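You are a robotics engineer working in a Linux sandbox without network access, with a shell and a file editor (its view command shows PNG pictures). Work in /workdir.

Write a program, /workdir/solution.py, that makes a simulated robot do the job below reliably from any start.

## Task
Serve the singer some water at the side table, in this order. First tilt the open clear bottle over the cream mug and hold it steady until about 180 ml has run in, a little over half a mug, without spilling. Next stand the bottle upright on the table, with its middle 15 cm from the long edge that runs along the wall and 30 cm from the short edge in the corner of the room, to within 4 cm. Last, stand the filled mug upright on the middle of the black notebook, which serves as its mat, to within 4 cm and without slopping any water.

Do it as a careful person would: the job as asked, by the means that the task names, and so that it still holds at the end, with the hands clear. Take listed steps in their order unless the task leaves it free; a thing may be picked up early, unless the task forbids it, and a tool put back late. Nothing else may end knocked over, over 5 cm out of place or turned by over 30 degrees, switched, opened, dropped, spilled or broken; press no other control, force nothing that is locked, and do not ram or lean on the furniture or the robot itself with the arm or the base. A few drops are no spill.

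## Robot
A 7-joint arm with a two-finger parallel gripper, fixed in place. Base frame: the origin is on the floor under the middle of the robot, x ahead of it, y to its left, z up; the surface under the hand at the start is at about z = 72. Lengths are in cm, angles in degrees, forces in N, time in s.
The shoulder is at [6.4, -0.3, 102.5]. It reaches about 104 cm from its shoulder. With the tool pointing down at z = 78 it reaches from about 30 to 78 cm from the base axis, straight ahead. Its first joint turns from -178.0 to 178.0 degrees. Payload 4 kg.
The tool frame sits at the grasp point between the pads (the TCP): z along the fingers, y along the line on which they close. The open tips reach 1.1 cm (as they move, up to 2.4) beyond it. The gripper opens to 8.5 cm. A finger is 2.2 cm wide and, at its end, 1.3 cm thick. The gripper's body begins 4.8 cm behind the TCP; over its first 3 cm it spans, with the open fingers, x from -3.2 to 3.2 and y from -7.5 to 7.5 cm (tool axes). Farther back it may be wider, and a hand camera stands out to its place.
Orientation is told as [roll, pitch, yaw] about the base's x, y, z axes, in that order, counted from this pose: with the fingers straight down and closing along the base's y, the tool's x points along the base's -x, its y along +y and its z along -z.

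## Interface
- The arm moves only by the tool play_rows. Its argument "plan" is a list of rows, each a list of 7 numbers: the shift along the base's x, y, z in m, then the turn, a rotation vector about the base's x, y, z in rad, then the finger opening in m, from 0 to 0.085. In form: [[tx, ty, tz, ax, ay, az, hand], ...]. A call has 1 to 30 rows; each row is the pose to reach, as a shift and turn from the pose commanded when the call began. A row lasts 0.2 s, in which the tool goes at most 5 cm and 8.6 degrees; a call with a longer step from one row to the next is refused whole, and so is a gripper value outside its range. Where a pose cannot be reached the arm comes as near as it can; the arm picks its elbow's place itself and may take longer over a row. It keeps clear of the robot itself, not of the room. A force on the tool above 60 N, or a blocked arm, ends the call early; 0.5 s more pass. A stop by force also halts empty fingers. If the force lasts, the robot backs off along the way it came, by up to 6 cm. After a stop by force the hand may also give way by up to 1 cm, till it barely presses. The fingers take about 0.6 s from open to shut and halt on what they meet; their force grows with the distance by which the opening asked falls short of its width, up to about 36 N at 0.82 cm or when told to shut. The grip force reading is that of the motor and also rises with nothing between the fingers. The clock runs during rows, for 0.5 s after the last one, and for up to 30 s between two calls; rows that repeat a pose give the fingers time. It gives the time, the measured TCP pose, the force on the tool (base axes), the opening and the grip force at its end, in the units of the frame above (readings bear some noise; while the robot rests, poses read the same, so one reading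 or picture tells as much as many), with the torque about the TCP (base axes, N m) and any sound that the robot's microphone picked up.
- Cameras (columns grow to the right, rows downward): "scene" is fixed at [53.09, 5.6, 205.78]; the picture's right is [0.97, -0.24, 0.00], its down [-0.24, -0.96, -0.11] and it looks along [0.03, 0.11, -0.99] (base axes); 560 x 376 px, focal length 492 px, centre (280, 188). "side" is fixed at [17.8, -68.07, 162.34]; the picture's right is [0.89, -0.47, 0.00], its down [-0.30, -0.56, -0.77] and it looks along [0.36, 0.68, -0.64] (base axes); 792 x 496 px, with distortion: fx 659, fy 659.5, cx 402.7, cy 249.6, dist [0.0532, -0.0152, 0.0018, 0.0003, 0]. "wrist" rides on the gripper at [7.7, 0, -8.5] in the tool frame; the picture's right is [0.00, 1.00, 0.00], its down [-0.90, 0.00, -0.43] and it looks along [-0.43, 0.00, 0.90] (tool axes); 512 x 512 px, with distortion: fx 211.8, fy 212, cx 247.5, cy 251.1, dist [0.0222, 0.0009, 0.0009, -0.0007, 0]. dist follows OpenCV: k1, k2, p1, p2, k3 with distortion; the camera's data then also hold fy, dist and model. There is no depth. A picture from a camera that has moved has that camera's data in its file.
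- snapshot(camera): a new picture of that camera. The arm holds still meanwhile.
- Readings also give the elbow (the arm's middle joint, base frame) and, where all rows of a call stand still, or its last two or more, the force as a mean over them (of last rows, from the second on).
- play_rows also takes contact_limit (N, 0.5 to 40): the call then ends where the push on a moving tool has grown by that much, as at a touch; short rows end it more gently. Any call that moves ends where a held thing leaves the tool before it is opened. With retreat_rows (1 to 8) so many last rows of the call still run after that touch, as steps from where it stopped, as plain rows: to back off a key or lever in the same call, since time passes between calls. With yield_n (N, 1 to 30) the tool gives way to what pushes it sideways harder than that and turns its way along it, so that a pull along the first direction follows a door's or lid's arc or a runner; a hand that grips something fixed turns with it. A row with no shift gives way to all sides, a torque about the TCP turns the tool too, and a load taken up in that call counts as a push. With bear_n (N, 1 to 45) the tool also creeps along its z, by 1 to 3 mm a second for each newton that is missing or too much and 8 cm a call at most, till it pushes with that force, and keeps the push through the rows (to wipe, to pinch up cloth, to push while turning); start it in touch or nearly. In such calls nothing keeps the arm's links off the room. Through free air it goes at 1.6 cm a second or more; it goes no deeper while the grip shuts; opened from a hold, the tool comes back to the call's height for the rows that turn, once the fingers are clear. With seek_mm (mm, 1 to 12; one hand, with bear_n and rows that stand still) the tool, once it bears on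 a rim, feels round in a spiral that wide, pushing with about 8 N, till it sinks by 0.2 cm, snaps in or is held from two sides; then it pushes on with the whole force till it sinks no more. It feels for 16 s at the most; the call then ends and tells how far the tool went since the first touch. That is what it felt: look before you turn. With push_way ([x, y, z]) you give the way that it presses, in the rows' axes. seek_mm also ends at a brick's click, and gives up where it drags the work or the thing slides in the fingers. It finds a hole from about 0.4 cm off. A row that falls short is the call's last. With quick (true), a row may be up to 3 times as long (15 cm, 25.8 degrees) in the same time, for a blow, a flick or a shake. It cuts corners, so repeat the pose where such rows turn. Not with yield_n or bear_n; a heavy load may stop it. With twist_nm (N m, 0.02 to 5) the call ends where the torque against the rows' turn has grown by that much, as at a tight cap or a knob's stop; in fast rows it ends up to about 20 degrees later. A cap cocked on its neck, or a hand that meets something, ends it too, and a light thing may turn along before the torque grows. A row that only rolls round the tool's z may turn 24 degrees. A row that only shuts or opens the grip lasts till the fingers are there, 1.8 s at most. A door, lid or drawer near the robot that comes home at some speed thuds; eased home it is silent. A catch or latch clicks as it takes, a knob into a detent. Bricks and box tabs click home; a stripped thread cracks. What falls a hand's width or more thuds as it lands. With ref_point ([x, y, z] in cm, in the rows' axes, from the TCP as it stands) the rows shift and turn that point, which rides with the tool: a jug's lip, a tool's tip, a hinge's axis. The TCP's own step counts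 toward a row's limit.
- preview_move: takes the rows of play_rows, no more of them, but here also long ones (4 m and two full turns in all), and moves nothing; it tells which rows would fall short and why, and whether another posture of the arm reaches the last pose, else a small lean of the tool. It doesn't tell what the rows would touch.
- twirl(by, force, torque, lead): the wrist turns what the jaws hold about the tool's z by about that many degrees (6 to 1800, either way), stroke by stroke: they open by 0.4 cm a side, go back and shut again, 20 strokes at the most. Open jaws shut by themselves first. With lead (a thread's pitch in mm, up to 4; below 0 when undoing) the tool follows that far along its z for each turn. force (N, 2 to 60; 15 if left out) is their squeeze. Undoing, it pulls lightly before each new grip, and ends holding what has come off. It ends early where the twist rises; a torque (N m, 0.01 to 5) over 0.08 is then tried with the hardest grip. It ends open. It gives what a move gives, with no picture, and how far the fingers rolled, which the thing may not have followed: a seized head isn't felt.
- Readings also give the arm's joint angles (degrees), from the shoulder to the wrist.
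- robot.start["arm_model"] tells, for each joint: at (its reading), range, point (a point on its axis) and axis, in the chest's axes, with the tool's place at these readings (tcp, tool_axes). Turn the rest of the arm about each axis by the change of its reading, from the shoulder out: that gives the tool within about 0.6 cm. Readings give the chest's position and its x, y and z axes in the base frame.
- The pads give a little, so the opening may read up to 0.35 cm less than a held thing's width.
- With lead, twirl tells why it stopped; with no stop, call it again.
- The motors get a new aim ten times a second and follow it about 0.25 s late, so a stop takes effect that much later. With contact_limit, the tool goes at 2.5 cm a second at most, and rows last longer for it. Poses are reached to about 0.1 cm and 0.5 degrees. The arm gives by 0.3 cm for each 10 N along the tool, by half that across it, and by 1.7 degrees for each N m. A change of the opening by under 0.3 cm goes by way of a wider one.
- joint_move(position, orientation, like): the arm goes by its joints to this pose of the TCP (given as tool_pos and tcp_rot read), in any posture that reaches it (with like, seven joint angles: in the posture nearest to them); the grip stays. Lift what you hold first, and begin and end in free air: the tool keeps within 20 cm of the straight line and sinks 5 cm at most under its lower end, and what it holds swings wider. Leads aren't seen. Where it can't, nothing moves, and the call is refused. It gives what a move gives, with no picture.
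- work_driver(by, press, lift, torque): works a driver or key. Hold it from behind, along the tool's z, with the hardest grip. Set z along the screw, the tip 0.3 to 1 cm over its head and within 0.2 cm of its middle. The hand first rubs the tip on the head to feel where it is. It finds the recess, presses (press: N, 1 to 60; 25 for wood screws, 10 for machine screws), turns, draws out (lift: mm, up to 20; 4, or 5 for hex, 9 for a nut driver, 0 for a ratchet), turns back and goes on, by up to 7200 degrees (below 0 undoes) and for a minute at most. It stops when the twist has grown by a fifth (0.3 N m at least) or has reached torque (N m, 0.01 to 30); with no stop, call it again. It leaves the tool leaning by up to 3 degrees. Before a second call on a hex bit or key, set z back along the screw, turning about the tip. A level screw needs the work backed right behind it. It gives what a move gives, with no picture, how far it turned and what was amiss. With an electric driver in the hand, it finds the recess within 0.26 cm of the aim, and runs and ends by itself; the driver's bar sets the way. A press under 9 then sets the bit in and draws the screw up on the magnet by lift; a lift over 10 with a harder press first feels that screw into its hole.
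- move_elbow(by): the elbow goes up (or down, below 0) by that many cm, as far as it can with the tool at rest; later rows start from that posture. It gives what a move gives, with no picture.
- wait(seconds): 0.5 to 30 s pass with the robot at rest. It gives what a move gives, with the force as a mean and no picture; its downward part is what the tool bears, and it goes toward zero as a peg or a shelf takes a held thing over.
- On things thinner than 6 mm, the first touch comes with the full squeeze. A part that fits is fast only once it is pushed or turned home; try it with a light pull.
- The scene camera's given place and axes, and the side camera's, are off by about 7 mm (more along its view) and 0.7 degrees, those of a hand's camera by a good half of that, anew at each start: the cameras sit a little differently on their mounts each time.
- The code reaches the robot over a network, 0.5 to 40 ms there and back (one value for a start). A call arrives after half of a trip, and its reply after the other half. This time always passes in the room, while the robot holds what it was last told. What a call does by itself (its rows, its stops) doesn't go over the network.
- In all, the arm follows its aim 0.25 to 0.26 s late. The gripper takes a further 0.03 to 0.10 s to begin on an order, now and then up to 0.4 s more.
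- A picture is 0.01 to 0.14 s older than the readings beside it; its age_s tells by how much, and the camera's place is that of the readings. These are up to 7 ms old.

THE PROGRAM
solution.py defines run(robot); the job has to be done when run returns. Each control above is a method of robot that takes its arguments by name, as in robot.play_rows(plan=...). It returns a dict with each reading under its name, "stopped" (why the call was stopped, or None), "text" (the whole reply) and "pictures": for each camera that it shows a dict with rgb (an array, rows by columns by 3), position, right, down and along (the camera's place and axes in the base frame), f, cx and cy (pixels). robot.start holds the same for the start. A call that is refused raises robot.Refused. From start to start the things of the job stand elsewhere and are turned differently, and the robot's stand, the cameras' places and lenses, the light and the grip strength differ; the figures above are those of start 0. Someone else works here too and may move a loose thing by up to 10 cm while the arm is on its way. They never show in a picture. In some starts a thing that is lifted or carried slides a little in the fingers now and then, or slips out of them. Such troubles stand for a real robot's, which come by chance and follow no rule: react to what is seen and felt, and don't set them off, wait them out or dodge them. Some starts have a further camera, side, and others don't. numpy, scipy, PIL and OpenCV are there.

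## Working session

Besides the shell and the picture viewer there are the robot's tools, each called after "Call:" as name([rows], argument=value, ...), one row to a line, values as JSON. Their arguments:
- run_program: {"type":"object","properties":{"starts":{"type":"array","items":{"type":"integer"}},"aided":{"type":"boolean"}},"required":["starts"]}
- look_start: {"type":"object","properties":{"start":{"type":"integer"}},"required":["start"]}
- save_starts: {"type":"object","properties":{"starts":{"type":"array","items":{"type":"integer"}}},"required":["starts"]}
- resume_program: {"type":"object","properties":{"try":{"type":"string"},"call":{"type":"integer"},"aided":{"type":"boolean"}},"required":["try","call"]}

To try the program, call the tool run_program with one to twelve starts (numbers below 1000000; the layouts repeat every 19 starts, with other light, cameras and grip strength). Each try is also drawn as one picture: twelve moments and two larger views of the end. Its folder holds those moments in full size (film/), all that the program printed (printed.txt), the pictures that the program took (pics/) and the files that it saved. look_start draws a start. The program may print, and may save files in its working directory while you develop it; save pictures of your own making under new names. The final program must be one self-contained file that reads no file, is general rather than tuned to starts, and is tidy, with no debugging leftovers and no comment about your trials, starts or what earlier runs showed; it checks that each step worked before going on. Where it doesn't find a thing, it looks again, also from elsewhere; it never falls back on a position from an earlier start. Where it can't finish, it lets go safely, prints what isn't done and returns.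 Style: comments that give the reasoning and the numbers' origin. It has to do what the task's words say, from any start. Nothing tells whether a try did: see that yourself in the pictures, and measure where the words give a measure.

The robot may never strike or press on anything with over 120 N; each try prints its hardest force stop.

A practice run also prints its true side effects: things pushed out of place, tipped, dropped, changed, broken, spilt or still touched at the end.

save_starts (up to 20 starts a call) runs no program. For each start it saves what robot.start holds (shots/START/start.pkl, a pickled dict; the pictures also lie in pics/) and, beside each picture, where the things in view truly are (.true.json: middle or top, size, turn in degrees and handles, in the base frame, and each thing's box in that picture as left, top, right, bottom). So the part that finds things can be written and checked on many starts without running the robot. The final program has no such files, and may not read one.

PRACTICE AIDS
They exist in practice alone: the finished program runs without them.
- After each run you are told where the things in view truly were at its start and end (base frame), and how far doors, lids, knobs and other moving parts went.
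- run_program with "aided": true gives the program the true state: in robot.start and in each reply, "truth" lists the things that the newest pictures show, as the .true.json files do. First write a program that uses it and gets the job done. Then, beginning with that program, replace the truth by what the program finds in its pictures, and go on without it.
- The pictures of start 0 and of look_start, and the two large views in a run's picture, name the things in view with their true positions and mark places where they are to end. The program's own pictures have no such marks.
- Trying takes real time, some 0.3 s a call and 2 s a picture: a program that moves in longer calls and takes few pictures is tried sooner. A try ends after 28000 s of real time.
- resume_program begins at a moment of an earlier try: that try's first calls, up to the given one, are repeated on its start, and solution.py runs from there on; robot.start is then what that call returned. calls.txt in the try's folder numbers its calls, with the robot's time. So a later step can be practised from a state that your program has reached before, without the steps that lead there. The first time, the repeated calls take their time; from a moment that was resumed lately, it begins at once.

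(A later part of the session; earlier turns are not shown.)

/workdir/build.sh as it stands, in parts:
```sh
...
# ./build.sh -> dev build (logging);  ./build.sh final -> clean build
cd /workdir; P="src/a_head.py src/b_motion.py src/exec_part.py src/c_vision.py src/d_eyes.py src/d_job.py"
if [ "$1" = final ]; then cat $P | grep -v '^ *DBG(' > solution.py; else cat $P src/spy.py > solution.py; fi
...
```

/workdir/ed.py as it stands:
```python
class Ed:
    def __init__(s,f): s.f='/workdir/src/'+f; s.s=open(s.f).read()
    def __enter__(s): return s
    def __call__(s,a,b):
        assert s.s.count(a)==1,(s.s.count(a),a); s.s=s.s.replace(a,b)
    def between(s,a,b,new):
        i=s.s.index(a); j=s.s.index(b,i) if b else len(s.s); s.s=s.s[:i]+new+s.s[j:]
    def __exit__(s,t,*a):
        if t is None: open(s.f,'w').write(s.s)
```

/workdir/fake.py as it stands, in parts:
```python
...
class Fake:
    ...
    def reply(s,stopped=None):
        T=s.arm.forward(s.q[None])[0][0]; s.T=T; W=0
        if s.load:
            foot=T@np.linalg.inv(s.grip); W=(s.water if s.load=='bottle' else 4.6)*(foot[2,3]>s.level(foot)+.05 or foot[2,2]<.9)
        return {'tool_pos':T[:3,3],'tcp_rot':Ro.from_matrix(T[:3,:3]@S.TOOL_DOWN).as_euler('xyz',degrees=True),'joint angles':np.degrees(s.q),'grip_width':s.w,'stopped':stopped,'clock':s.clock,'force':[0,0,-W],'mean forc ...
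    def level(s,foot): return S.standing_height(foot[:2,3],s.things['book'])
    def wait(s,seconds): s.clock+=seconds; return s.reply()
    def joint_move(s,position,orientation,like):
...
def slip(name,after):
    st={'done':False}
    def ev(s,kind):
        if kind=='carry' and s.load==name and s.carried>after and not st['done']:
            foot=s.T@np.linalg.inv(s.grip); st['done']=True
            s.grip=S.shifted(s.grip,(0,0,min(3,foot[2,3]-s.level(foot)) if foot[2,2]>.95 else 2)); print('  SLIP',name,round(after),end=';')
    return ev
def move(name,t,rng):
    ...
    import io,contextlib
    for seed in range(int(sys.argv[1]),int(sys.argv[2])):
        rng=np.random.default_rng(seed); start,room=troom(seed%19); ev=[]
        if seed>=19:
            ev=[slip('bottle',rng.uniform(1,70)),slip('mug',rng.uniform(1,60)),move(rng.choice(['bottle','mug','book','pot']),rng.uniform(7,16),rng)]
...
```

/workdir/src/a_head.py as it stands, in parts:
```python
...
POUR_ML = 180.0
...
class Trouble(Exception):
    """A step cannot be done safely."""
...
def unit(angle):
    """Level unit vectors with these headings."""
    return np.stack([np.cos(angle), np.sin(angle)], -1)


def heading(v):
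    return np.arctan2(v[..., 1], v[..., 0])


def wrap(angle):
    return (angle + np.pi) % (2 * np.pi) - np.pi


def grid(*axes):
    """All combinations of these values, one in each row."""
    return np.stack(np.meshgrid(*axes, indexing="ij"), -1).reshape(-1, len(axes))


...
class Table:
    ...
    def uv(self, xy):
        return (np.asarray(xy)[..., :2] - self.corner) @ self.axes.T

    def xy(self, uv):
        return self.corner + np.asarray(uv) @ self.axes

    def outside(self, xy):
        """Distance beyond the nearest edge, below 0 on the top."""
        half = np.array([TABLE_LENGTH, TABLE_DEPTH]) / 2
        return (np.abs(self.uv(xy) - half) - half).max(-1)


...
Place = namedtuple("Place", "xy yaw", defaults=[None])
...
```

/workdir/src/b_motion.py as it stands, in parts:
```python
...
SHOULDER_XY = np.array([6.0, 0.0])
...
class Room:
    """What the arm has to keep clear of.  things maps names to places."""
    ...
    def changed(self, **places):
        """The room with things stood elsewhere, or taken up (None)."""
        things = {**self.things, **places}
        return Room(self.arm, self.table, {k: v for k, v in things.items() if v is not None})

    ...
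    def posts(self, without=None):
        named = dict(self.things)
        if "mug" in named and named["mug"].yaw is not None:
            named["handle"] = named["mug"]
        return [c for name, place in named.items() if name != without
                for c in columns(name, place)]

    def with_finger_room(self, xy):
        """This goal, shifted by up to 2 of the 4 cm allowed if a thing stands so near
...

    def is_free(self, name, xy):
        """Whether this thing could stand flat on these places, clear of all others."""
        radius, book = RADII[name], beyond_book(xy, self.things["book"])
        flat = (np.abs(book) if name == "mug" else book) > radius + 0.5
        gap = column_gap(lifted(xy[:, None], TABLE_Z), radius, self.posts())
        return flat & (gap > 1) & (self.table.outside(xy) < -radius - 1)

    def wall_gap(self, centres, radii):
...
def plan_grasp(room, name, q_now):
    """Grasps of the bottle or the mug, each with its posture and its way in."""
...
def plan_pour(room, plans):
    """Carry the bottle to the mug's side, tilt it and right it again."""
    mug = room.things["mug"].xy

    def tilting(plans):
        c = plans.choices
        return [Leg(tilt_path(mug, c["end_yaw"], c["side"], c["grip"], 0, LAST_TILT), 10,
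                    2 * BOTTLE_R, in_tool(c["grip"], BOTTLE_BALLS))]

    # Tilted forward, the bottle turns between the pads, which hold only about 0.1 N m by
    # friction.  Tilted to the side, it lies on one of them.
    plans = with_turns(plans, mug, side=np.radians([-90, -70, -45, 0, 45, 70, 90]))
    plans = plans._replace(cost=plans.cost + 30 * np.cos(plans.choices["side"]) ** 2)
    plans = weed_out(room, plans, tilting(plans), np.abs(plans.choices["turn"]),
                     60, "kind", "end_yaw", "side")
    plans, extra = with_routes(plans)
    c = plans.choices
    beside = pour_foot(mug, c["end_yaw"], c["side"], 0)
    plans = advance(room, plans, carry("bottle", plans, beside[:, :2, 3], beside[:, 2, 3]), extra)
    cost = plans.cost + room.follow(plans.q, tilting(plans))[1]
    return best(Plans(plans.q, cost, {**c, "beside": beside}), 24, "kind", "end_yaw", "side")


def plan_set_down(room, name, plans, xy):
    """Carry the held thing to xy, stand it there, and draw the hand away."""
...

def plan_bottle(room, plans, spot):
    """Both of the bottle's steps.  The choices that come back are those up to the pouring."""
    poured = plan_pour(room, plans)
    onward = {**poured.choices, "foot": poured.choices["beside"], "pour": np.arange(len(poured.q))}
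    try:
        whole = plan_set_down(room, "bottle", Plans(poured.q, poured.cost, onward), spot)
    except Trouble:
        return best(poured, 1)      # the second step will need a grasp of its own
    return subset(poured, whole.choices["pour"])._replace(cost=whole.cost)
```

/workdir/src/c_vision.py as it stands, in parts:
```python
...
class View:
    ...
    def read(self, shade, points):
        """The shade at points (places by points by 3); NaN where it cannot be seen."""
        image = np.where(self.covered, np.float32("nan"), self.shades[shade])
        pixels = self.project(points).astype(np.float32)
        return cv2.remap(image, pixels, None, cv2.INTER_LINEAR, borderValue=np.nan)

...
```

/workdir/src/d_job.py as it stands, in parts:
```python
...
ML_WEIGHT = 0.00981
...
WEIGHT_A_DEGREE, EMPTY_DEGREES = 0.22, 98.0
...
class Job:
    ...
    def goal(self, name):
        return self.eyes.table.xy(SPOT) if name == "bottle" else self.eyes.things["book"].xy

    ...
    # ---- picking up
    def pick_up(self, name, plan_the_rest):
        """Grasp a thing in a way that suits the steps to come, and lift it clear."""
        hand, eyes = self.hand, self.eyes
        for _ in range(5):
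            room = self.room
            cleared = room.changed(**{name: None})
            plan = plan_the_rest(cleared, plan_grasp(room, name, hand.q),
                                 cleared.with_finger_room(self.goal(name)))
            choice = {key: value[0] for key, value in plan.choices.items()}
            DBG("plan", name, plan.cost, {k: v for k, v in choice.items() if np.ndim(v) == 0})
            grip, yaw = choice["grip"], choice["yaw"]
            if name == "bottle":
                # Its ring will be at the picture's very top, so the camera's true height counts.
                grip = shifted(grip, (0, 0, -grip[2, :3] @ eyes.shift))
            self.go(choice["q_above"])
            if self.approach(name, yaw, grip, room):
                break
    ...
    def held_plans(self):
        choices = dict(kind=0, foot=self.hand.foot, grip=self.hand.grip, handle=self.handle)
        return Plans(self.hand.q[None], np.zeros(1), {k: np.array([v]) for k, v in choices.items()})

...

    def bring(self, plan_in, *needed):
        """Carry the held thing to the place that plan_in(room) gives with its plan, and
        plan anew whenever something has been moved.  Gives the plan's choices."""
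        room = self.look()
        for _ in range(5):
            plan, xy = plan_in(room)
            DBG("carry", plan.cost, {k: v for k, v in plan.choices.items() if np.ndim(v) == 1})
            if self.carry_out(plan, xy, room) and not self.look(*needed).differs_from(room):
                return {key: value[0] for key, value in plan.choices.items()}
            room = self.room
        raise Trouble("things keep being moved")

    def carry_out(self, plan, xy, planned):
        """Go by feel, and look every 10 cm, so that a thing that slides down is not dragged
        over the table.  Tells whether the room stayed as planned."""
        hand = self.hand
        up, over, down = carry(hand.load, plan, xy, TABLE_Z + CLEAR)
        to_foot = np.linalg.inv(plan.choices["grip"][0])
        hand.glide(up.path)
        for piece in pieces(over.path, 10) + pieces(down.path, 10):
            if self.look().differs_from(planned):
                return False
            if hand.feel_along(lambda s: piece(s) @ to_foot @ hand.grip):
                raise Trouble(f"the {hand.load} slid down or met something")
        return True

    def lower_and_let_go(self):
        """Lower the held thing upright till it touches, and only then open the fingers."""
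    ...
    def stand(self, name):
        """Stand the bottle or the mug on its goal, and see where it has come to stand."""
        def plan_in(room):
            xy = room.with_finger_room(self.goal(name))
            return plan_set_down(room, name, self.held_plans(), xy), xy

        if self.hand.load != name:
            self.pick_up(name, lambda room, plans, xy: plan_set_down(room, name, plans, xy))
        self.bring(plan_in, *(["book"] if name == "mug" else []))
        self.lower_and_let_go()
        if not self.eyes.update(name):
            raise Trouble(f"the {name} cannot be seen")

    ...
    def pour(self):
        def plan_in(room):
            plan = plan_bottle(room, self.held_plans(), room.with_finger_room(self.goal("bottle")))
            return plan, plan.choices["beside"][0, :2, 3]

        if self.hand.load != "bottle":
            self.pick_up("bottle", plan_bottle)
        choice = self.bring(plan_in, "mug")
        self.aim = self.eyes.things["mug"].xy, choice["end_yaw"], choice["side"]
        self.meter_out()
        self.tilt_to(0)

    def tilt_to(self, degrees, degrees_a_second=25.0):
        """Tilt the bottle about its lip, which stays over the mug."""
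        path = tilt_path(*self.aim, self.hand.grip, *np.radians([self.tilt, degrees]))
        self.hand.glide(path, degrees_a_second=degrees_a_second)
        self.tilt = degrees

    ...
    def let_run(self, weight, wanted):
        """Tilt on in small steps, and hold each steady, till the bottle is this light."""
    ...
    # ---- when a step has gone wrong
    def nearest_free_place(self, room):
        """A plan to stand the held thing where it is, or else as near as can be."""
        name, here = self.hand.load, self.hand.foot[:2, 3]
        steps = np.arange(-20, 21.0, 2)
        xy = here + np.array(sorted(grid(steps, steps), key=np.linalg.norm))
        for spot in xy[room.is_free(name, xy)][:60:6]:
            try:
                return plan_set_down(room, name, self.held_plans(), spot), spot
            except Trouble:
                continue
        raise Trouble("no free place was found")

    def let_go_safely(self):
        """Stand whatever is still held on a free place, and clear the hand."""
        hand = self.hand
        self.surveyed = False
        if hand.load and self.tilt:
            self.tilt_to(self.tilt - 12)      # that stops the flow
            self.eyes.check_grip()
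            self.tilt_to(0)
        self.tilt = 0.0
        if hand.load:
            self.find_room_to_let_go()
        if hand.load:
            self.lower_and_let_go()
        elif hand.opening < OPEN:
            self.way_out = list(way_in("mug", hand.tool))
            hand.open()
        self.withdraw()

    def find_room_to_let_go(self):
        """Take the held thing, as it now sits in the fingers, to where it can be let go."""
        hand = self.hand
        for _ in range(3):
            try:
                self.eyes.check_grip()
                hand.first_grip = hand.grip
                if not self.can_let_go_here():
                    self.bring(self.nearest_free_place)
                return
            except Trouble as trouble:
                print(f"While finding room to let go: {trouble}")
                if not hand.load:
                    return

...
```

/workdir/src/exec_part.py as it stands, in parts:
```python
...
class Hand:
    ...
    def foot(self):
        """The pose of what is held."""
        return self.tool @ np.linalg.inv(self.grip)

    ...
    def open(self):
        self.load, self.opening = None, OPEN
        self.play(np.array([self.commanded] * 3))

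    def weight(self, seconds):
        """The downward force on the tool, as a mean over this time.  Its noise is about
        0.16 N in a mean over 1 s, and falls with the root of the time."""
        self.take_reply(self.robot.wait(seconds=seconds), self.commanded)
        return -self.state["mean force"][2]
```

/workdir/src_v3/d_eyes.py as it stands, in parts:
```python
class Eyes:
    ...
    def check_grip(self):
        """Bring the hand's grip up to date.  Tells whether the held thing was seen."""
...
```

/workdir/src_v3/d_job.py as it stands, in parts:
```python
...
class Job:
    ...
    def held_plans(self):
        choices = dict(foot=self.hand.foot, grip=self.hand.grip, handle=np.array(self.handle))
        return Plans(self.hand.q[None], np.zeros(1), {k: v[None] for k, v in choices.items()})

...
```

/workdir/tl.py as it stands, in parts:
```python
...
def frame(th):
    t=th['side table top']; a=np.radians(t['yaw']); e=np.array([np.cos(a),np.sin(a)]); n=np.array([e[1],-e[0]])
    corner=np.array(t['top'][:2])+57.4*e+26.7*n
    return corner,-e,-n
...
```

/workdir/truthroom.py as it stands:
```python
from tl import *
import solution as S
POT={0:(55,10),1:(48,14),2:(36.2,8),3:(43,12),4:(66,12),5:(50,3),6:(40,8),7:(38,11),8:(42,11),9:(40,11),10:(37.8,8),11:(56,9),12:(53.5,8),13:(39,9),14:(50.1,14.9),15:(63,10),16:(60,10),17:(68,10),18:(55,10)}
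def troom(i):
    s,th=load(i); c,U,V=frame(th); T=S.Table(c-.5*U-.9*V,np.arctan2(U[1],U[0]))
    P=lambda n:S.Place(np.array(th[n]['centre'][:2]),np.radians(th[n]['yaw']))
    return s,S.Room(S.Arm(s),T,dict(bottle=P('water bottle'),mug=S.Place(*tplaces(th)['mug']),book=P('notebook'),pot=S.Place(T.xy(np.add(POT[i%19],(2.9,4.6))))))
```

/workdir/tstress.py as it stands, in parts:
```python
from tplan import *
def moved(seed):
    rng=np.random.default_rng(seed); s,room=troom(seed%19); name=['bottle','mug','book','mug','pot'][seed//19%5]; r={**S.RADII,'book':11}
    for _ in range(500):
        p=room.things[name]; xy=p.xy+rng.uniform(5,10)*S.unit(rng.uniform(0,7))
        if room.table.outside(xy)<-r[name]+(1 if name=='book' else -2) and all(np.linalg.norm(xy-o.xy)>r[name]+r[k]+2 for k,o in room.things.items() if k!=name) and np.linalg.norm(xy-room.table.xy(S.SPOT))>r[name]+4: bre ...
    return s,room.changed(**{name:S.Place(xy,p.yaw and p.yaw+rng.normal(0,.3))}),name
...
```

```bash
cd /workdir; export OMP_NUM_THREADS=1; python3 - <<'E'
from ed import Ed
with Ed('b_motion.py') as e:
    e('60, "kind", "end_yaw", "side")','60, "end_yaw", "side")')
    e('24, "kind", "end_yaw", "side")','24, "end_yaw", "side")')
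with Ed('d_job.py') as e:
    e('dict(kind=0, foot','dict(foot')
s=open('fake.py').read()
s=s.replace("for seed in range(int(sys.argv[1]),int(sys.argv[2])):","stress=',' in sys.argv[1]\n    for seed in map(int,filter(None,sys.argv[1].split(','))) if stress else range(*map(int,sys.argv[1:])):")
s=s.replace("        if seed>=19:","        if stress:\n            from tstress import moved; start,room,_=moved(seed)\n        elif seed>=19:")
s=s.replace("np.random.normal(0,.04)]}","np.random.normal(0,.16/s.sec**.5)]}").replace("def wait(s,seconds): s.clock+=seconds;","sec=1\n    def wait(s,seconds): s.clock+=seconds; s.sec=seconds;").replace("97.4","98").replace("*.23","*.22")
open('fake.py','w').write(s)
E
./build.sh; (python3 fake.py 30,66,85, > f0.txt; python3 fake.py 23 24 >> f0.txt ) & python3 fake.py 29,59, > f1.txt; python3 fake.py 28 30 >> f1.txt; wait; cut -c1-420 f0.txt f1.txt
```

```text
30 B: no safe way was found | Done: 179 ml poured, the bottle 0.0 cm and the mug 0.0 cm |  true 177 21 16 42 25 4 1 t256 cpu21
66 B: no safe way was found | Done: 176 ml poured, the bottle 0.9 cm and the mug 0.0 cm |  true 175 14 8 54H 38H 15 1 t264 cpu21
85 Done: 174 ml poured, the bottle 0.7 cm and the mug 0.0 cm |  true 183 69 46 22 16 7 t226 cpu18
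23   MOVE mug [59. 13.];  SLIP bottle 49;P: the bottle touch | M: no safe way was found | M: no safe way was found | M: no safe way was found | M: no safe way was found | M: no safe way was found | M: no safe way was found | M: no safe way was found | M: no safe way was found | Not done: M |  true 182 12 8 11 7 1 t293 cpu38
29 B: no safe way was found | Done: 187 ml poured, the bottle 0.7 cm and the mug 0.0 cm |  true 184 17 11 25 9 18 3 t264 cpu21
59 B: no safe way was found | Done: 185 ml poured, the bottle 2.0 cm and the mug 0.0 cm |  true 177 11 6 55H 40H 24 4 t278 cpu21
28   MOVE pot [38. 15.];  SLIP bottle 60;B: the bottle slid |   SLIP mug 53;M: the mug touch | Done: 170 ml poured, the bottle 2.0 cm and the mug 0.0 cm |  true 169 17 11 34 17 18 4 4 1 t319 cpu27
29   MOVE bottle [35. 31.];  SLIP bottle 4;P: the bottle touch | B: no safe way was found |   SLIP mug 31;M: the mug touch | Done: 171 ml poured, the bottle 0.7 cm and the mug 0.0 cm |  true 177 29 24 24 20 25 9 14 4 4 1 t361 cpu29/workdir/solution.py:1266: RuntimeWarning: invalid value encountered in arcsin
  DBG("held", hand.grip[:3, 3], np.degrees(np.arcsin(-hand.grip[2, 2])))
```

```bash
cd /workdir; export OMP_NUM_THREADS=1; cat > t23.py <<'E'
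from fake import *
rng=np.random.default_rng(23); start,room=troom(4)
ev=[slip('bottle',rng.uniform(1,70)),slip('mug',rng.uniform(1,60)),move(rng.choice(['bottle','mug','book','pot']),rng.uniform(7,16),rng)]
F=Fake(start,room,ev); F.clock=20; ev[2](F,'joint'); room=S.Room(room.arm,room.table,F.things); T=room.table
print({k:T.uv(p.xy).round().tolist() for k,p in room.things.items()},'handle',round(np.degrees(S.wrap(T.yaw-room.things['mug'].yaw))),'base',T.uv(np.array([6,0])))
room=room.changed(bottle=S.Place(T.xy(S.SPOT)))
p=S.plan_grasp(room,'mug',F.q)
print(sorted({(int(round(np.degrees(S.wrap(T.yaw-y)))),int(k),int(c)) for y,k,c in zip(p.choices['yaw'],p.choices['kind'],p.cost)},key=lambda x:x[2]))
r=room.changed(mug=S.Place(room.things['book'].xy,0.0)); r.posts=lambda without=None:S.Room.posts(room.changed(mug=None))
p=S.plan_grasp(r,'mug',F.q)
print(sorted({(int(round(np.degrees(S.wrap(T.yaw-y)))),int(k),int(c)) for y,k,c in zip(p.choices['yaw'],p.choices['kind'],p.cost)},key=lambda x:x[2]))
E
python3 t23.py
```

```text
  MOVE mug [59. 13.];{'bottle': [97.0, 45.0], 'mug': [59.0, 13.0], 'book': [108.0, 17.0], 'pot': [69.0, 17.0]} handle -105 base [64.69 79.36]
[(-145, 0, 10), (-135, 0, 12), (-155, 0, 14)]
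[(-45, 1, 3), (-55, 1, 3), (-65, 1, 3), (-75, 2, 4), (-85, 2, 4), (-35, 2, 4), (-45, 2, 4), (-35, 1, 4), (-25, 1, 4), (-75, 1, 4), (-55, 2, 4), (-65, 2, 4), (-55, 3, 5), (-65, 3, 5), (-25, 3, 5), (-35, 3, 5), (-45, 3, 5), (-75, 3, 5), (-85, 3, 5), (-55, 4, 6), (-65, 4, 6), (-25, 4, 6), (-35, 4, 6), (-45, 4, 6), (-25, 4, 7), (-75, 4, 7)]
```

```bash
cd /workdir; export OMP_NUM_THREADS=1; python3 - <<'E'
from ed import Ed
with Ed('b_motion.py') as e:
    e('''    def is_free(self, name, xy):
        """Whether this thing could stand flat on these places, clear of all others."""''','''    def is_free(self, name, xy, clearance=1.0):
        """Whether this thing could stand flat on these places, clear of all others."""''')
    e('''flat & (gap > 1) & (self.table.outside(xy) < -radius - 1)
''','''flat & (gap > clearance) & (self.table.outside(xy) < -radius - clearance)

    def free_places(self, name, near, clearance):
        """Ten free places within 20 cm or so, the nearest first."""
        steps = np.arange(-20, 21.0, 2)
        xy = near + np.array(sorted(grid(steps, steps), key=np.linalg.norm))
        return list(xy[self.is_free(name, xy, clearance)][:60:6])
''')
    e('''def plan_bottle(''','''def plan_to_stand(room, name, plans, places):
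    """The plan for the first of these places that the held thing can be stood on, and that place."""
    for xy in places:
        try:
            return plan_set_down(room, name, plans, xy), xy
        except Trouble:
            continue
    raise Trouble(f"no safe way was found to stand the {name} down")


def plan_bottle(''')
with Ed('d_job.py') as e:
    e('''            cleared = room.changed(**{name: None})
            plan = plan_the_rest(cleared, plan_grasp(room, name, hand.q),
                                 cleared.with_finger_room(self.goal(name)))
''','''            plan, _ = plan_the_rest(room.changed(**{name: None}), plan_grasp(room, name, hand.q))
''')
    e('''        """Carry the held thing to the place that plan_in(room) gives with its plan, and
        plan anew whenever something has been moved.  Gives the plan's choices."""''','''        """Carry the held thing to the place that the planner gives with its plan, and
        plan anew whenever something has been moved.  Gives the plan's choices."""''')
    e('def bring(self, plan_in, *needed)','def bring(self, planner, *needed)')
    e('plan, xy = plan_in(room)','plan, xy = planner(room, self.held_plans())')
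    e('def pick_up(self, name, plan_the_rest)','def pick_up(self, name, planner)')
    e('plan_the_rest(room.changed','planner(room.changed')
    e.between('''        def plan_in(room):
            xy = room.with_finger_room''','''        self.lower_and_let_go()
        if not self.eyes.update''','''        def planner(room, plans):
            # If no grip that can be had here will do there, the thing is first taken to where
            # it can be grasped from any side: 9 cm clear of all else, at an easy 50 cm.
            easy = SHOULDER_XY + 50 * unit(heading(plans.choices["foot"][0, :2, 3] - SHOULDER_XY))
            return plan_to_stand(room, name, plans, [room.with_finger_room(self.goal(name)),
                                                     *room.free_places(name, easy, 9)])

        if self.hand.load != name:
            self.pick_up(name, planner)
        self.bring(planner, *(["book"] if name == "mug" else []))
''')
    e.between('''        def plan_in(room):
            plan = plan_bottle''','''        self.aim =''','''        def planner(room, plans):
            plan = plan_bottle(room, plans, room.with_finger_room(self.goal("bottle")))
            return plan, plan.choices["beside"][0, :2, 3]

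        if self.hand.load != "bottle":
            self.pick_up("bottle", planner)
        choice = self.bring(planner, "mug")
''')
    e.between('    def nearest_free_place','    def let_go_safely','')
    e('''        hand = self.hand
        for _ in range(3):
            try:
                self.eyes.check_grip()''','''        def planner(room, plans):
            return plan_to_stand(room, hand.load, plans, room.free_places(hand.load, hand.foot[:2, 3], 1))

        hand = self.hand
        for _ in range(3):
            try:
                self.eyes.check_grip()''')
    e('self.bring(self.nearest_free_place)','self.bring(planner)')
with Ed('d_eyes.py') as e:
    e('np.degrees(np.arcsin(-hand.grip[2, 2]))','np.degrees(np.arcsin(-hand.grip[2, 2]*.99999))')
E
./build.sh; (python3 fake.py 30,66, > f0.txt; python3 fake.py 19 27 >> f0.txt ) & python3 fake.py 29,59, > f1.txt; python3 fake.py 30 38 >> f1.txt; wait; cut -c1-330 f0.txt f1.txt | sed 's/ ml poured, the bottle//; s/cm and the mug//'
```

```text
30 Done: 171 0.0  0.0 cm |  true 166 21 16 0 44 27 4 1 t246 cpu14
66 Done: 182 0.9  0.0 cm |  true 174 14 8 4 26 11 15 1 t240 cpu11
19   MOVE mug [47. 40.];  SLIP bottle 30;B: the bottle slid |   SLIP mug 56;Done: 178 0.0  0.0 cm |  true 181 15 9 8 4 14 1 t263 cpu22
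20   MOVE pot [48. 12.];  SLIP bottle 20;P: the bottle slid |   SLIP mug 28;M: the mug touch | Done: 185 0.0  0.0 cm |  true 187 22 18 28 19 13 4 2 3 1 t318 cpu33
21   MOVE mug [16. 18.];  SLIP bottle 55;B: the bottle touch |   SLIP mug 37;M: the mug touch | Done: 181 2.0  0.0 cm |  true 177 35 30 23 28 12 20 12 5 1 t312 cpu25
22   MOVE pot [47.  9.];  SLIP bottle 26;P: the bottle touch |   SLIP mug 13;M: the mug touch | Done: 177 0.0  0.0 cm |  true 175 18 11 7 12 7 1 15 2 10 2 t300 cpu43
23   MOVE mug [59. 13.];  SLIP bottle 49;P: the bottle touch | P: too little water came out | P: too little water came out | P: too little water came out | P: too little water came out | P: too little water came out |   SLIP mug 39;M: the mug touch | Done: 165 0.0  0.0 cm |  true 162 12 8 11 7
24   MOVE pot [59. 13.];  SLIP bottle 24;P: the bottle touch |   SLIP mug 25;M: the mug touch | Done: 190 0.0  0.0 cm |  true 187 12 7 10 6 0 8 2 5 1 t310 cpu32
25   MOVE bottle [29. 20.];  SLIP bottle 12;P: the bottle touch |   SLIP mug 1;M: the mug slid | Done: 187 0.0  0.0 cm |  true 182 18 14 17 12 6 9 8 2 t280 cpu38
26   MOVE mug [ 7. 38.];  SLIP bottle 35;P: the bottle slid |   SLIP mug 15;M: the mug touch | Done: 187 0.8  0.0 cm |  true 176 29 22 33 26 14 16 1 5 1 t338 cpu24
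29 Done: 184 0.7  0.0 cm |  true 179 17 11 2 24 9 18 3 t251 cpu13
59 Done: 191 2.0  0.0 cm |  true 184 11 6 1 54H 40H 23 4 t258 cpu12
30   MOVE mug [44.  7.];  SLIP bottle 17;P: the bottle touch |   SLIP mug 26;M: the mug touch | Done: 180 0.0  0.0 cm |  true 172 22 17 11 6 0 21 16 3 1 t275 cpu36
31   MOVE book [97. 17.];  SLIP bottle 63;  SLIP mug 5;M: the mug touch | Done: 183 0.0  0.0 cm |  true 180 15 10 1 23 2 18 2 t277 cpu19
32   MOVE mug [14. 18.];  SLIP bottle 12;P: the bottle touch |   SLIP mug 35;M: the mug touch | Done: 182 0.0  0.0 cm |  true 172 33 28 30 26 19 9 3 4 1 t310 cpu30
33   MOVE pot [45. 21.];  SLIP bottle 32;P: the bottle touch |   SLIP mug 35;M: the mug touch | Done: 178 0.0  0.0 cm |  true 179 29 25 33 12 4 4 1 3 1 t302 cpu33
34   MOVE bottle [80. 26.];  SLIP bottle 1;P: the bottle slid | Done: 177 0.0  0.0 cm |  true 180 17 17 13 3 4 1 t256 cpu30
35   MOVE pot [67. 11.];  SLIP bottle 24;^^^^^^^^^^ |   File "/workdir/solution.py", line 1569, in tilt_on |     self.tilt_to(min(self.tilt + degrees, np.degrees(LAST_TILT)), degrees_a_second) |     ~~~~~~~~~~~~^^^^^^^^^^^^^^^^^^^^^^^^^^^^^^^^^^^^^^^^^^^^^^^^^^^^^^^^^^^^^^^^^^^ |   File "/workdir/solution.py", line 1530, in tilt
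36   MOVE mug [61. 47.];  SLIP bottle 13;P: the bottle touch |   SLIP mug 24;M: the mug touch | Done: 180 0.0  0.0 cm |  true 179 11 5 10 5 1 5 2 4 1 t300 cpu36
37   MOVE mug [44. 36.];P: too little water came out | P: too little water came out | P: too little water came out | P: too little water came out | P: too little water came out |   SLIP bottle 50;  SLIP mug 40;M: the mug touch | Done: 166 0.0  0.0 cm |  true 157 16 11 18 12 19 14 17 11 19 14 1
```

```bash
cd /workdir; export OMP_NUM_THREADS=1; python3 - <<'E'
from ed import Ed
with Ed('d_job.py') as e:
    e('''        resting = EMPTY_DEGREES - self.hand.weight(2) / WEIGHT_A_DEGREE - 14
        for rounds in range(5):
''','''        resting = EMPTY_DEGREES - self.hand.weight(2) / WEIGHT_A_DEGREE - 14
        for rounds in range(5):
            reached = self.tilt
''')
    e('''                self.let_run(weight, self.full_weight - POUR_ML * ML_WEIGHT)
''','''                wanted = self.full_weight - POUR_ML * ML_WEIGHT
                # Begin a little short of where the water should come, or where it last ran.
                short = 0.25 * (weight - wanted)
                self.let_run(max(reached, EMPTY_DEGREES - (weight + short) / WEIGHT_A_DEGREE), wanted)
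''')
    e('def let_run(self, weight, wanted)','def let_run(self, degrees, wanted)')
    e('"""Tilt on in small steps, and hold each steady, till the bottle is this light."""','"""From this tilt go on in small steps, each held steady, till the bottle is this light."""')
    e('self.tilt_to(EMPTY_DEGREES - weight / WEIGHT_A_DEGREE - 2, 8)','self.tilt_to(degrees, 8)')
E
./build.sh; python3 fake.py 23 24 & python3 fake.py 37 38; wait
```

```text
37   MOVE mug [44. 36.];  SLIP bottle 50;B: the bottle touch |   SLIP mug 40;M: the mug touch | Done: 180 ml poured, the bottle 0.0 cm and the mug 0.0 cm |  true 180 16 11 7 5 1 9 2 9 1 t297 cpu19
23   MOVE mug [59. 13.];  SLIP bottle 49;P: the bottle touch |   SLIP mug 39;M: the mug touch | Done: 184 ml poured, the bottle 0.0 cm and the mug 0.0 cm |  true 186 12 8 11 7 1 16 4 5 2 4 1 t341 cpu29
```

Call:
run_program(starts=[53,54,55,56,57,58,59,60,61,62,63,64], aided=false)

```text
start 53: the program ran to its end; ended at 400 s after 255 calls; force stops 0; side effects: none; picture: runs/014_start53/film.png
truly, at the start (base frame, cm): water bottle middle [74.3, 14.6, 82.6], turned -177.0 degrees; mug middle [52.3, 17.3, 76.7], turned -65.0 degrees; side table top top [62.6, 23.7, 72.0], turned 135.0 degrees; notebook middle [80.3, -12.6, 72.6], turned -46.0 degrees
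truly, at the end (base frame, cm): water bottle middle [51.7, 51.7, 82.6], turned -119.0 degrees; mug middle [81.9, -14.2, 78.0], turned -50.0 degrees; side table top top [62.6, 23.7, 72.0], turned 135.0 degrees; notebook middle [80.3, -12.6, 72.6], turned -46.0 degrees; lid middle [90.9, 8.1, 72.6], turned 135.0 degrees; pen pot middle [79.3, 28.2, 76.9], turned 135.0 degrees
While trying to pour 180 ml into the mug: the bottle has slid in the fingers
While trying to stand the mug on the notebook: the mug slid down or met something
Done: 178 ml poured, the bottle 0.1 cm and the mug 0.2 cm from their places (1975s real, cpu 94) {'joint_move': 105, 'snapshot': 310, 'play_rows': 495, 'wait': 934}

start 54: the program ran to its end; ended at 288 s after 185 calls; force stops 0; side effects: none; picture: runs/014_start54/film.png
truly, at the start (base frame, cm): water bottle middle [64.8, 4.9, 82.6], turned 16.0 degrees; mug middle [40.9, 19.4, 76.7], turned 153.0 degrees; side table top top [55.5, 23.7, 72.0], turned 135.0 degrees; notebook middle [88.7, -11.8, 72.6], turned -114.0 degrees
truly, at the end (base frame, cm): water bottle middle [44.7, 51.3, 82.6], turned 75.0 degrees; mug middle [89.6, -10.6, 78.0], turned 58.0 degrees; side table top top [55.5, 23.7, 72.0], turned 135.0 degrees; notebook middle [88.7, -11.8, 72.6], turned -114.0 degrees; lid middle [85.1, 6.8, 72.6], turned 135.0 degrees
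Done: 170 ml poured, the bottle 0.5 cm and the mug 0.0 cm from their places (1767s real, cpu 58) {'joint_move': 43, 'snapshot': 262, 'play_rows': 445, 'wait': 901}

start 55: the program ran to its end; ended at 420 s after 277 calls; force stops 0; side effects: none; picture: runs/014_start55/film.png
truly, at the start (base frame, cm): water bottle middle [36.3, 51.0, 82.6], turned 147.0 degrees; mug middle [36.4, 34.7, 76.7], turned -177.0 degrees; side table top top [27.5, 51.0, 72.0], turned 180.0 degrees; notebook middle [70.3, 36.6, 72.6], turned -96.0 degrees
truly, at the end (base frame, cm): water bottle middle [1.4, 62.9, 82.6], turned -71.0 degrees; mug middle [70.0, 38.1, 78.0], turned 102.0 degrees; side table top top [27.5, 51.0, 72.0], turned 180.0 degrees; notebook middle [70.3, 36.6, 72.6], turned -96.0 degrees; lid middle [60.8, 60.0, 72.6], turned 180.0 degrees
While trying to stand the mug on the notebook: the mug slid down or met something
While trying to stand the mug on the notebook: the mug slid down or met something
Done: 166 ml poured, the bottle 1.6 cm and the mug 0.0 cm from their places (2001s real, cpu 96) {'joint_move': 96, 'snapshot': 376, 'play_rows': 503, 'wait': 866}

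start 56: the program ran to its end; ended at 291 s after 189 calls; force stops 0; side effects: none; picture: runs/014_start56/film.png
truly, at the start (base frame, cm): water bottle middle [58.8, 24.0, 82.6], turned -38.0 degrees; mug middle [33.2, 25.8, 76.7], turned -142.0 degrees; side table top top [59.0, 27.2, 72.0], turned 135.0 degrees; notebook middle [84.5, -10.1, 72.6], turned 79.0 degrees
truly, at the end (base frame, cm): water bottle middle [48.5, 55.3, 82.6], turned -2.0 degrees; mug middle [85.1, -8.2, 78.0], turned 68.0 degrees; side table top top [59.0, 27.2, 72.0], turned 135.0 degrees; notebook middle [84.5, -10.1, 72.6], turned 79.0 degrees; lid middle [90.1, 8.9, 72.6], turned 135.0 degrees
Done: 177 ml poured, the bottle 0.2 cm and the mug 0.0 cm from their places (1737s real, cpu 58) {'joint_move': 43, 'snapshot': 284, 'play_rows': 410, 'wait': 880}

start 57: the program ran to its end; ended at 338 s after 184 calls; force stops 0; side effects: none; picture: runs/014_start57/film.png
truly, at the start (base frame, cm): water bottle middle [54.8, 6.7, 82.6], turned -78.0 degrees; mug middle [35.0, 17.3, 76.7], turned -132.0 degrees; side table top top [59.0, 20.2, 72.0], turned 135.0 degrees; notebook middle [86.5, -9.3, 72.6], turned 66.0 degrees
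truly, at the end (base frame, cm): water bottle middle [47.7, 48.7, 82.6], turned -25.0 degrees; mug middle [86.9, -10.7, 78.0], turned -70.0 degrees; side table top top [59.0, 20.2, 72.0], turned 135.0 degrees; notebook middle [86.5, -9.3, 72.6], turned 66.0 degrees; lid middle [82.9, 9.1, 72.6], turned 135.0 degrees; pen pot middle [71.2, 29.2, 76.9], turned 135.0 degrees
Done: 179 ml poured, the bottle 0.4 cm and the mug 0.4 cm from their places (1785s real, cpu 58) {'joint_move': 49, 'snapshot': 251, 'play_rows': 434, 'wait': 928}

start 58: the program ran to its end; ended at 270 s after 164 calls; force stops 0; side effects: none; picture: runs/014_start58/film.png
truly, at the start (base frame, cm): water bottle middle [35.9, -34.3, 82.6], turned 96.0 degrees; mug middle [41.4, -19.4, 76.7], turned 26.0 degrees; side table top top [51.0, -27.5, 72.0], turned 90.0 degrees; notebook middle [52.1, -62.8, 72.6], turned -35.0 degrees
truly, at the end (base frame, cm): water bottle middle [63.0, 0.0, 82.6], turned 133.0 degrees; mug middle [53.6, -64.0, 78.0], turned -37.0 degrees; side table top top [51.0, -27.5, 72.0], turned 90.0 degrees; notebook middle [52.1, -62.8, 72.6], turned -35.0 degrees; lid middle [55.1, -45.0, 72.6], turned 90.0 degrees
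Done: 180 ml poured, the bottle 0.3 cm and the mug 0.2 cm from their places (1673s real, cpu 54) {'joint_move': 34, 'snapshot': 243, 'play_rows': 397, 'wait': 883}

start 59: the program ran to its end; ended at 456 s after 304 calls; force stops 0; side effects: none; picture: runs/014_start59/film.png
truly, at the start (base frame, cm): water bottle middle [48.2, 36.6, 82.6], turned -50.0 degrees; mug middle [28.4, 53.6, 76.7], turned 121.0 degrees; side table top top [59.0, 20.2, 72.0], turned 135.0 degrees; notebook middle [69.7, -5.9, 72.6], turned -79.0 degrees; pen pot middle [56.3, 44.1, 76.9], turned 135.0 degrees; lid middle [68.0, 24.0, 72.6], turned 135.0 degrees
truly, at the end (base frame, cm): water bottle middle [46.0, 49.0, 82.6], turned -113.0 degrees; mug middle [74.4, -11.4, 78.0], turned 42.0 degrees; side table top top [59.0, 20.2, 72.0], turned 135.0 degrees; notebook middle [73.2, -12.5, 72.6], turned -79.0 degrees
While trying to stand the mug on the notebook: the mug slid down or met something
While trying to stand the mug on the notebook: the mug slid down or met something
While trying to stand the mug on the notebook: the mug slid down or met something
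Done: 172 ml poured, the bottle 2.6 cm and the mug 0.2 cm from their places (2098s real, cpu 114) {'joint_move': 111, 'snapshot': 351, 'play_rows': 549, 'wait': 911}

start 60: the program ran to its end; ended at 407 s after 254 calls; force stops 0; side effects: none; picture: runs/014_start60/film.png
truly, at the start (base frame, cm): water bottle middle [35.3, 25.0, 82.6], turned 58.0 degrees; mug middle [24.9, 47.7, 76.7], turned -43.0 degrees; side table top top [62.6, 23.7, 72.0], turned 135.0 degrees; notebook middle [83.2, 6.5, 72.6], turned 119.0 degrees; pen pot middle [65.8, 41.7, 76.9], turned 135.0 degrees
truly, at the end (base frame, cm): water bottle middle [51.7, 51.9, 82.6], turned 6.0 degrees; mug middle [84.3, 5.6, 78.0], turned -35.0 degrees; side table top top [62.6, 23.7, 72.0], turned 135.0 degrees; notebook middle [83.2, 6.5, 72.6], turned 119.0 degrees; lid middle [77.4, 21.6, 72.6], turned 135.0 degrees; pen pot middle [65.8, 41.7, 76.9], turned 135.0 degrees
While trying to stand the mug on the notebook: the mug slid down or met something
While trying to stand the mug on the notebook: the mug slid down or met something
Done: 167 ml poured, the bottle 0.2 cm and the mug 0.2 cm from their places (1916s real, cpu 93) {'joint_move': 102, 'snapshot': 321, 'play_rows': 491, 'wait': 839}

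start 61: the program ran to its end; ended at 508 s after 320 calls; force stops 0; side effects: none; picture: runs/014_start61/film.png
truly, at the start (base frame, cm): water bottle middle [53.7, 1.5, 82.6], turned -89.0 degrees; mug middle [43.0, 54.8, 76.7], turned 44.0 degrees; side table top top [37.8, 41.4, 72.0], turned 135.0 degrees; notebook middle [80.8, 13.3, 72.6], turned -54.0 degrees
truly, at the end (base frame, cm): water bottle middle [26.9, 69.5, 82.6], turned -114.0 degrees; mug middle [82.6, 12.6, 78.0], turned -22.0 degrees; side table top top [37.8, 41.4, 72.0], turned 135.0 degrees; notebook middle [80.8, 13.3, 72.6], turned -54.0 degrees; lid middle [69.3, 22.6, 72.6], turned 135.0 degrees; pen pot middle [57.6, 42.8, 76.9], turned 135.0 degrees
While trying to pour 180 ml into the mug: the bottle slid down or met something
While trying to pour 180 ml into the mug: the bottle slid down or met something
While trying to stand the mug on the notebook: the mug slid down or met something
Done: 185 ml poured, the bottle 0.3 cm and the mug 0.3 cm from their places (2018s real, cpu 133) {'joint_move': 136, 'snapshot': 404, 'play_rows': 499, 'wait': 769}

start 62: the program ran to its end; ended at 704 s after 392 calls; force stops 0; side effects: none; picture: runs/014_start62/film.png
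truly, at the start (base frame, cm): water bottle middle [46.9, -21.4, 82.6], turned 109.0 degrees; mug middle [44.3, 9.4, 76.7], turned -130.0 degrees; side table top top [51.0, -27.5, 72.0], turned 90.0 degrees; notebook middle [48.8, -57.4, 72.6], turned 83.0 degrees
truly, at the end (base frame, cm): water bottle middle [63.3, -0.3, 82.6], turned 146.0 degrees; mug middle [48.6, -58.8, 78.0], turned -86.0 degrees; side table top top [51.0, -27.5, 72.0], turned 90.0 degrees; notebook middle [48.8, -57.4, 72.6], turned 83.0 degrees; lid middle [68.5, -45.0, 72.6], turned 90.0 degrees
While trying to pour 180 ml into the mug: the bottle slid down or met something
While trying to pour 180 ml into the mug: the bottle slid down or met something
While trying to pour 180 ml into the mug: the bottle slid down or met something
While trying to stand the mug on the notebook: the mug has slid in the fingers
While trying to stand the mug on the notebook: the mug slid down or met something
While trying to stand the mug on the notebook: the mug did not come up
Done: 168 ml poured, the bottle 0.1 cm and the mug 0.3 cm from their places (2179s real, cpu 179) {'joint_move': 269, 'snapshot': 423, 'play_rows': 546, 'wait': 706}

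start 63: the program ran to its end; ended at 276 s after 165 calls; force stops 0; side effects: none; picture: runs/014_start63/film.png
truly, at the start (base frame, cm): water bottle middle [46.6, 44.1, 82.6], turned -50.0 degrees; mug middle [25.9, 50.4, 76.7], turned -60.0 degrees; side table top top [62.6, 23.7, 72.0], turned 135.0 degrees; notebook middle [63.5, 10.6, 72.6], turned 50.0 degrees
truly, at the end (base frame, cm): water bottle middle [52.2, 52.4, 82.6], turned -79.0 degrees; mug middle [62.9, 9.5, 78.0], turned -119.0 degrees; side table top top [62.6, 23.7, 72.0], turned 135.0 degrees; notebook middle [63.5, 10.6, 72.6], turned 50.0 degrees; lid middle [76.4, 22.6, 72.6], turned 135.0 degrees; pen pot middle [64.7, 42.8, 76.9], turned 135.0 degrees
Done: 176 ml poured, the bottle 0.5 cm and the mug 0.3 cm from their places (1566s real, cpu 54) {'joint_move': 47, 'snapshot': 257, 'play_rows': 399, 'wait': 757}

start 64: the program ran to its end; ended at 460 s after 292 calls; force stops 0; side effects: none; picture: runs/014_start64/film.png
truly, at the start (base frame, cm): water bottle middle [42.6, 17.0, 82.6], turned 14.0 degrees; mug middle [22.1, 40.5, 76.7], turned -23.0 degrees; side table top top [66.1, 20.2, 72.0], turned 135.0 degrees; notebook middle [71.2, -1.1, 72.6], turned 173.0 degrees
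truly, at the end (base frame, cm): water bottle middle [54.0, 48.3, 82.6], turned -57.0 degrees; mug middle [71.2, -2.7, 78.0], turned -79.0 degrees; side table top top [66.1, 20.2, 72.0], turned 135.0 degrees; notebook middle [71.2, -1.1, 72.6], turned 173.0 degrees; lid middle [76.1, 22.9, 72.6], turned 135.0 degrees
While trying to stand the mug on the notebook: the mug slid down or met something
While trying to stand the mug on the notebook: the mug slid down or met something
While trying to stand the mug on the notebook: the mug slid down or met something
Done: 187 ml poured, the bottle 1.0 cm and the mug 0.2 cm from their places (1991s real, cpu 109) {'joint_move': 131, 'snapshot': 361, 'play_rows': 512, 'wait': 810}
```

```bash
cd /workdir; ls runs/014_start59; cat runs/014_start59/calls.txt | head -3; cat > ends.py <<'E'
# ends.py: paste-free check of true end places; reads lines "start tx ty yaw bx by mx my myaw nx ny"
import sys,numpy as np
from tl import frame
for l in sys.stdin:
    i,tx,ty,a,bx,by,mx,my,myaw,nx,ny=map(float,l.split())
    c,U,V=frame({'side table top':{'top':[tx,ty],'yaw':a}}); b=np.array([bx,by])-c; m=np.array([mx,my]); ax=m-1.9*np.array([np.cos(np.radians(myaw)),np.sin(np.radians(myaw))])
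    print(int(i),'bottle uv %.1f %.1f err %.1f'%(b@U,b@V,np.hypot(b@U-30,b@V-15)),'mug box %.1f axis %.1f'%(np.linalg.norm(m-(nx,ny)),np.linalg.norm(ax-(nx,ny))))
E
python3 ends.py <<'E'
53 62.6 23.7 135 51.7 51.7 81.9 -14.2 -50 80.3 -12.6
54 55.5 23.7 135 44.7 51.3 89.6 -10.6 58 88.7 -11.8
55 27.5 51 180 1.4 62.9 70 38.1 102 70.3 36.6
56 59 27.2 135 48.5 55.3 85.1 -8.2 68 84.5 -10.1
57 59 20.2 135 47.7 48.7 86.9 -10.7 -70 86.5 -9.3
58 51 -27.5 90 63 0 53.6 -64 -37 52.1 -62.8
59 59 20.2 135 46 49 74.4 -11.4 42 73.2 -12.5
60 62.6 23.7 135 51.7 51.9 84.3 5.6 -35 83.2 6.5
61 37.8 41.4 135 26.9 69.5 82.6 12.6 -22 80.8 13.3
62 51 -27.5 90 63.3 -0.3 48.6 -58.8 -86 48.8 -57.4
63 62.6 23.7 135 52.2 52.4 62.9 9.5 -119 63.5 10.6
64 66.1 20.2 135 54 48.3 71.2 -2.7 -79 71.2 -1.1
E
grep -E "\] (book|survey|plan|carry) |While" runs/014_start59/out.txt | awk '{ if ($3=="book") { split($4,a,/[(,]/); k=int(a[2]/2) "_" int(a[3]/2); if (k==p) next; p=k } print }' | cut -c1-170 | head -40
```

```text
calls.txt
film
film.png
log.pkl
out.txt
pics
printed.txt
solution.py
1 5.7 s joint_move
2 8.8 s joint_move
3 12.0 s joint_move
53 bottle uv 29.9 14.6 err 0.4 mug box 2.3 axis 0.4
54 bottle uv 30.2 14.8 err 0.3 mug box 1.5 axis 0.4
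55 bottle uv 31.3 14.8 err 1.3 mug box 1.5 axis 0.4
56 bottle uv 30.1 14.3 err 0.8 mug box 2.0 axis 0.2
57 bottle uv 29.3 14.5 err 0.9 mug box 1.5 axis 0.5
58 bottle uv 29.9 14.7 err 0.3 mug box 1.9 axis 0.1
59 bottle uv 27.8 15.5 err 2.2 mug box 1.6 axis 0.3
60 bottle uv 29.8 14.5 err 0.6 mug box 1.4 axis 0.5
61 bottle uv 29.8 14.5 err 0.5 mug box 1.9 axis 0.0
62 bottle uv 30.2 14.4 err 0.6 mug box 1.4 axis 0.6
63 bottle uv 29.8 13.8 err 1.3 mug box 1.3 axis 0.6
64 bottle uv 29.0 15.4 err 1.1 mug box 1.6 axis 0.4
[7 t17] survey book=(69.5,-6.1,101)b0.68/2.1 pot=(56.1,44.1)b0.54/2.5 cap=(67.8,24.0)b0.73/3.0 mug=(29.3,51.8)b0.71/1.6 bottle=(48.1,36.5)b0.61/2.3
[9 t17] plan bottle [25.51] kind=1 yaw=1.40 turn=0.09 side=1.57 end_yaw=1.48 before=4.56 height=74.80 bulge=0.00
[15 t40] book (69.4,-6.2,101)b0.65/2.0 (69.5,-6.1,101)
[28 t54] carry [14.92] handle=[-1.4] turn=[0.08] side=[1.57] end_yaw=[1.48] before=[0.] height=[74.8] bulge=[0.]
[79 t169] carry [6.43] handle=[-1.4] turn=[-1.11] end_yaw=[0.37] before=[0.] height=[74.8] bulge=[0.]
[103 t193] plan mug [4.73] kind=1 yaw=1.75 handle=0.35 turn=-1.60 end_yaw=0.15 before=3.26 height=74.80 bulge=0.00
[123 t221] carry [1.4] handle=[0.35] turn=[-1.95] end_yaw=[-0.2] before=[0.] height=[74.8] bulge=[0.]
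While trying to stand the mug on the notebook: the mug slid down or met something
[153 t258] survey book=(69.6,-6.1,101)b0.67/1.8 pot=(56.2,44.1)b0.66/2.4 cap=(67.8,24.0)b0.75/3.0 mug=(40.7,35.1)b0.69/2.2 bottle=(45.8,48.8)b0.66/1.8
[153 t258] plan mug [3.06] kind=1 yaw=1.57 handle=0.05 turn=-0.89 end_yaw=0.68 before=2.06 height=74.80 bulge=0.00
[170 t288] carry [0.95] handle=[0.05] turn=[-0.89] end_yaw=[0.68] before=[0.] height=[74.8] bulge=[0.]
While trying to stand the mug on the notebook: the mug slid down or met something
[202 t324] survey book=(69.6,-6.2,101)b0.69/2.4 pot=(56.2,44.1)b0.69/2.0 cap=(67.8,24.0)b0.75/3.0 mug=(55.4,13.2)b0.59/3.0 bottle=(45.8,48.8)b0.58/1.3
[202 t324] plan mug [3.11] kind=1 yaw=0.87 handle=0.23 turn=-0.36 end_yaw=0.51 before=2.33 height=74.80 bulge=0.00
[211 t347] book (69.9,-5.7,101)b0.19/0.1 (69.8,-6.0,101)
[219 t354] book (69.4,-6.0,101)b0.64/2.1 (69.8,-6.0,101)
[220 t354] carry [0.72] handle=[0.28] turn=[-0.35] end_yaw=[0.52] before=[0.] height=[74.8] bulge=[0.]
While trying to stand the mug on the notebook: the mug slid down or met something
[236 t368] carry [0.58] handle=[0.28] turn=[0.07] end_yaw=[0.72] before=[0.] height=[74.8] bulge=[0.]
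[258 t396] survey book=(73.1,-12.8,101)b0.65/2.3 pot=(56.2,44.1)b0.70/2.0 cap=(67.8,23.9)b0.75/3.0 mug=(60.7,4.4)b0.59/3.0 bottle=(45.8,48.8)b0.50/1.0
[258 t396] plan mug [3.21] kind=1 yaw=0.70 handle=0.30 turn=-0.27 end_yaw=0.43 before=2.43 height=74.80 bulge=0.00
[263 t414] book (73.0,-12.8,101)b0.66/2.5 (73.1,-12.8,101)
[267 t421] book (71.9,-12.7,101)b0.27/0.1 (73.2,-12.7,101)
[275 t428] book (72.9,-12.7,101)b0.62/2.0 (72.1,-13.2,101)
[276 t428] carry [0.73] handle=[0.35] turn=[-0.27] end_yaw=[0.43] before=[0.] height=[74.8] bulge=[0.]
```

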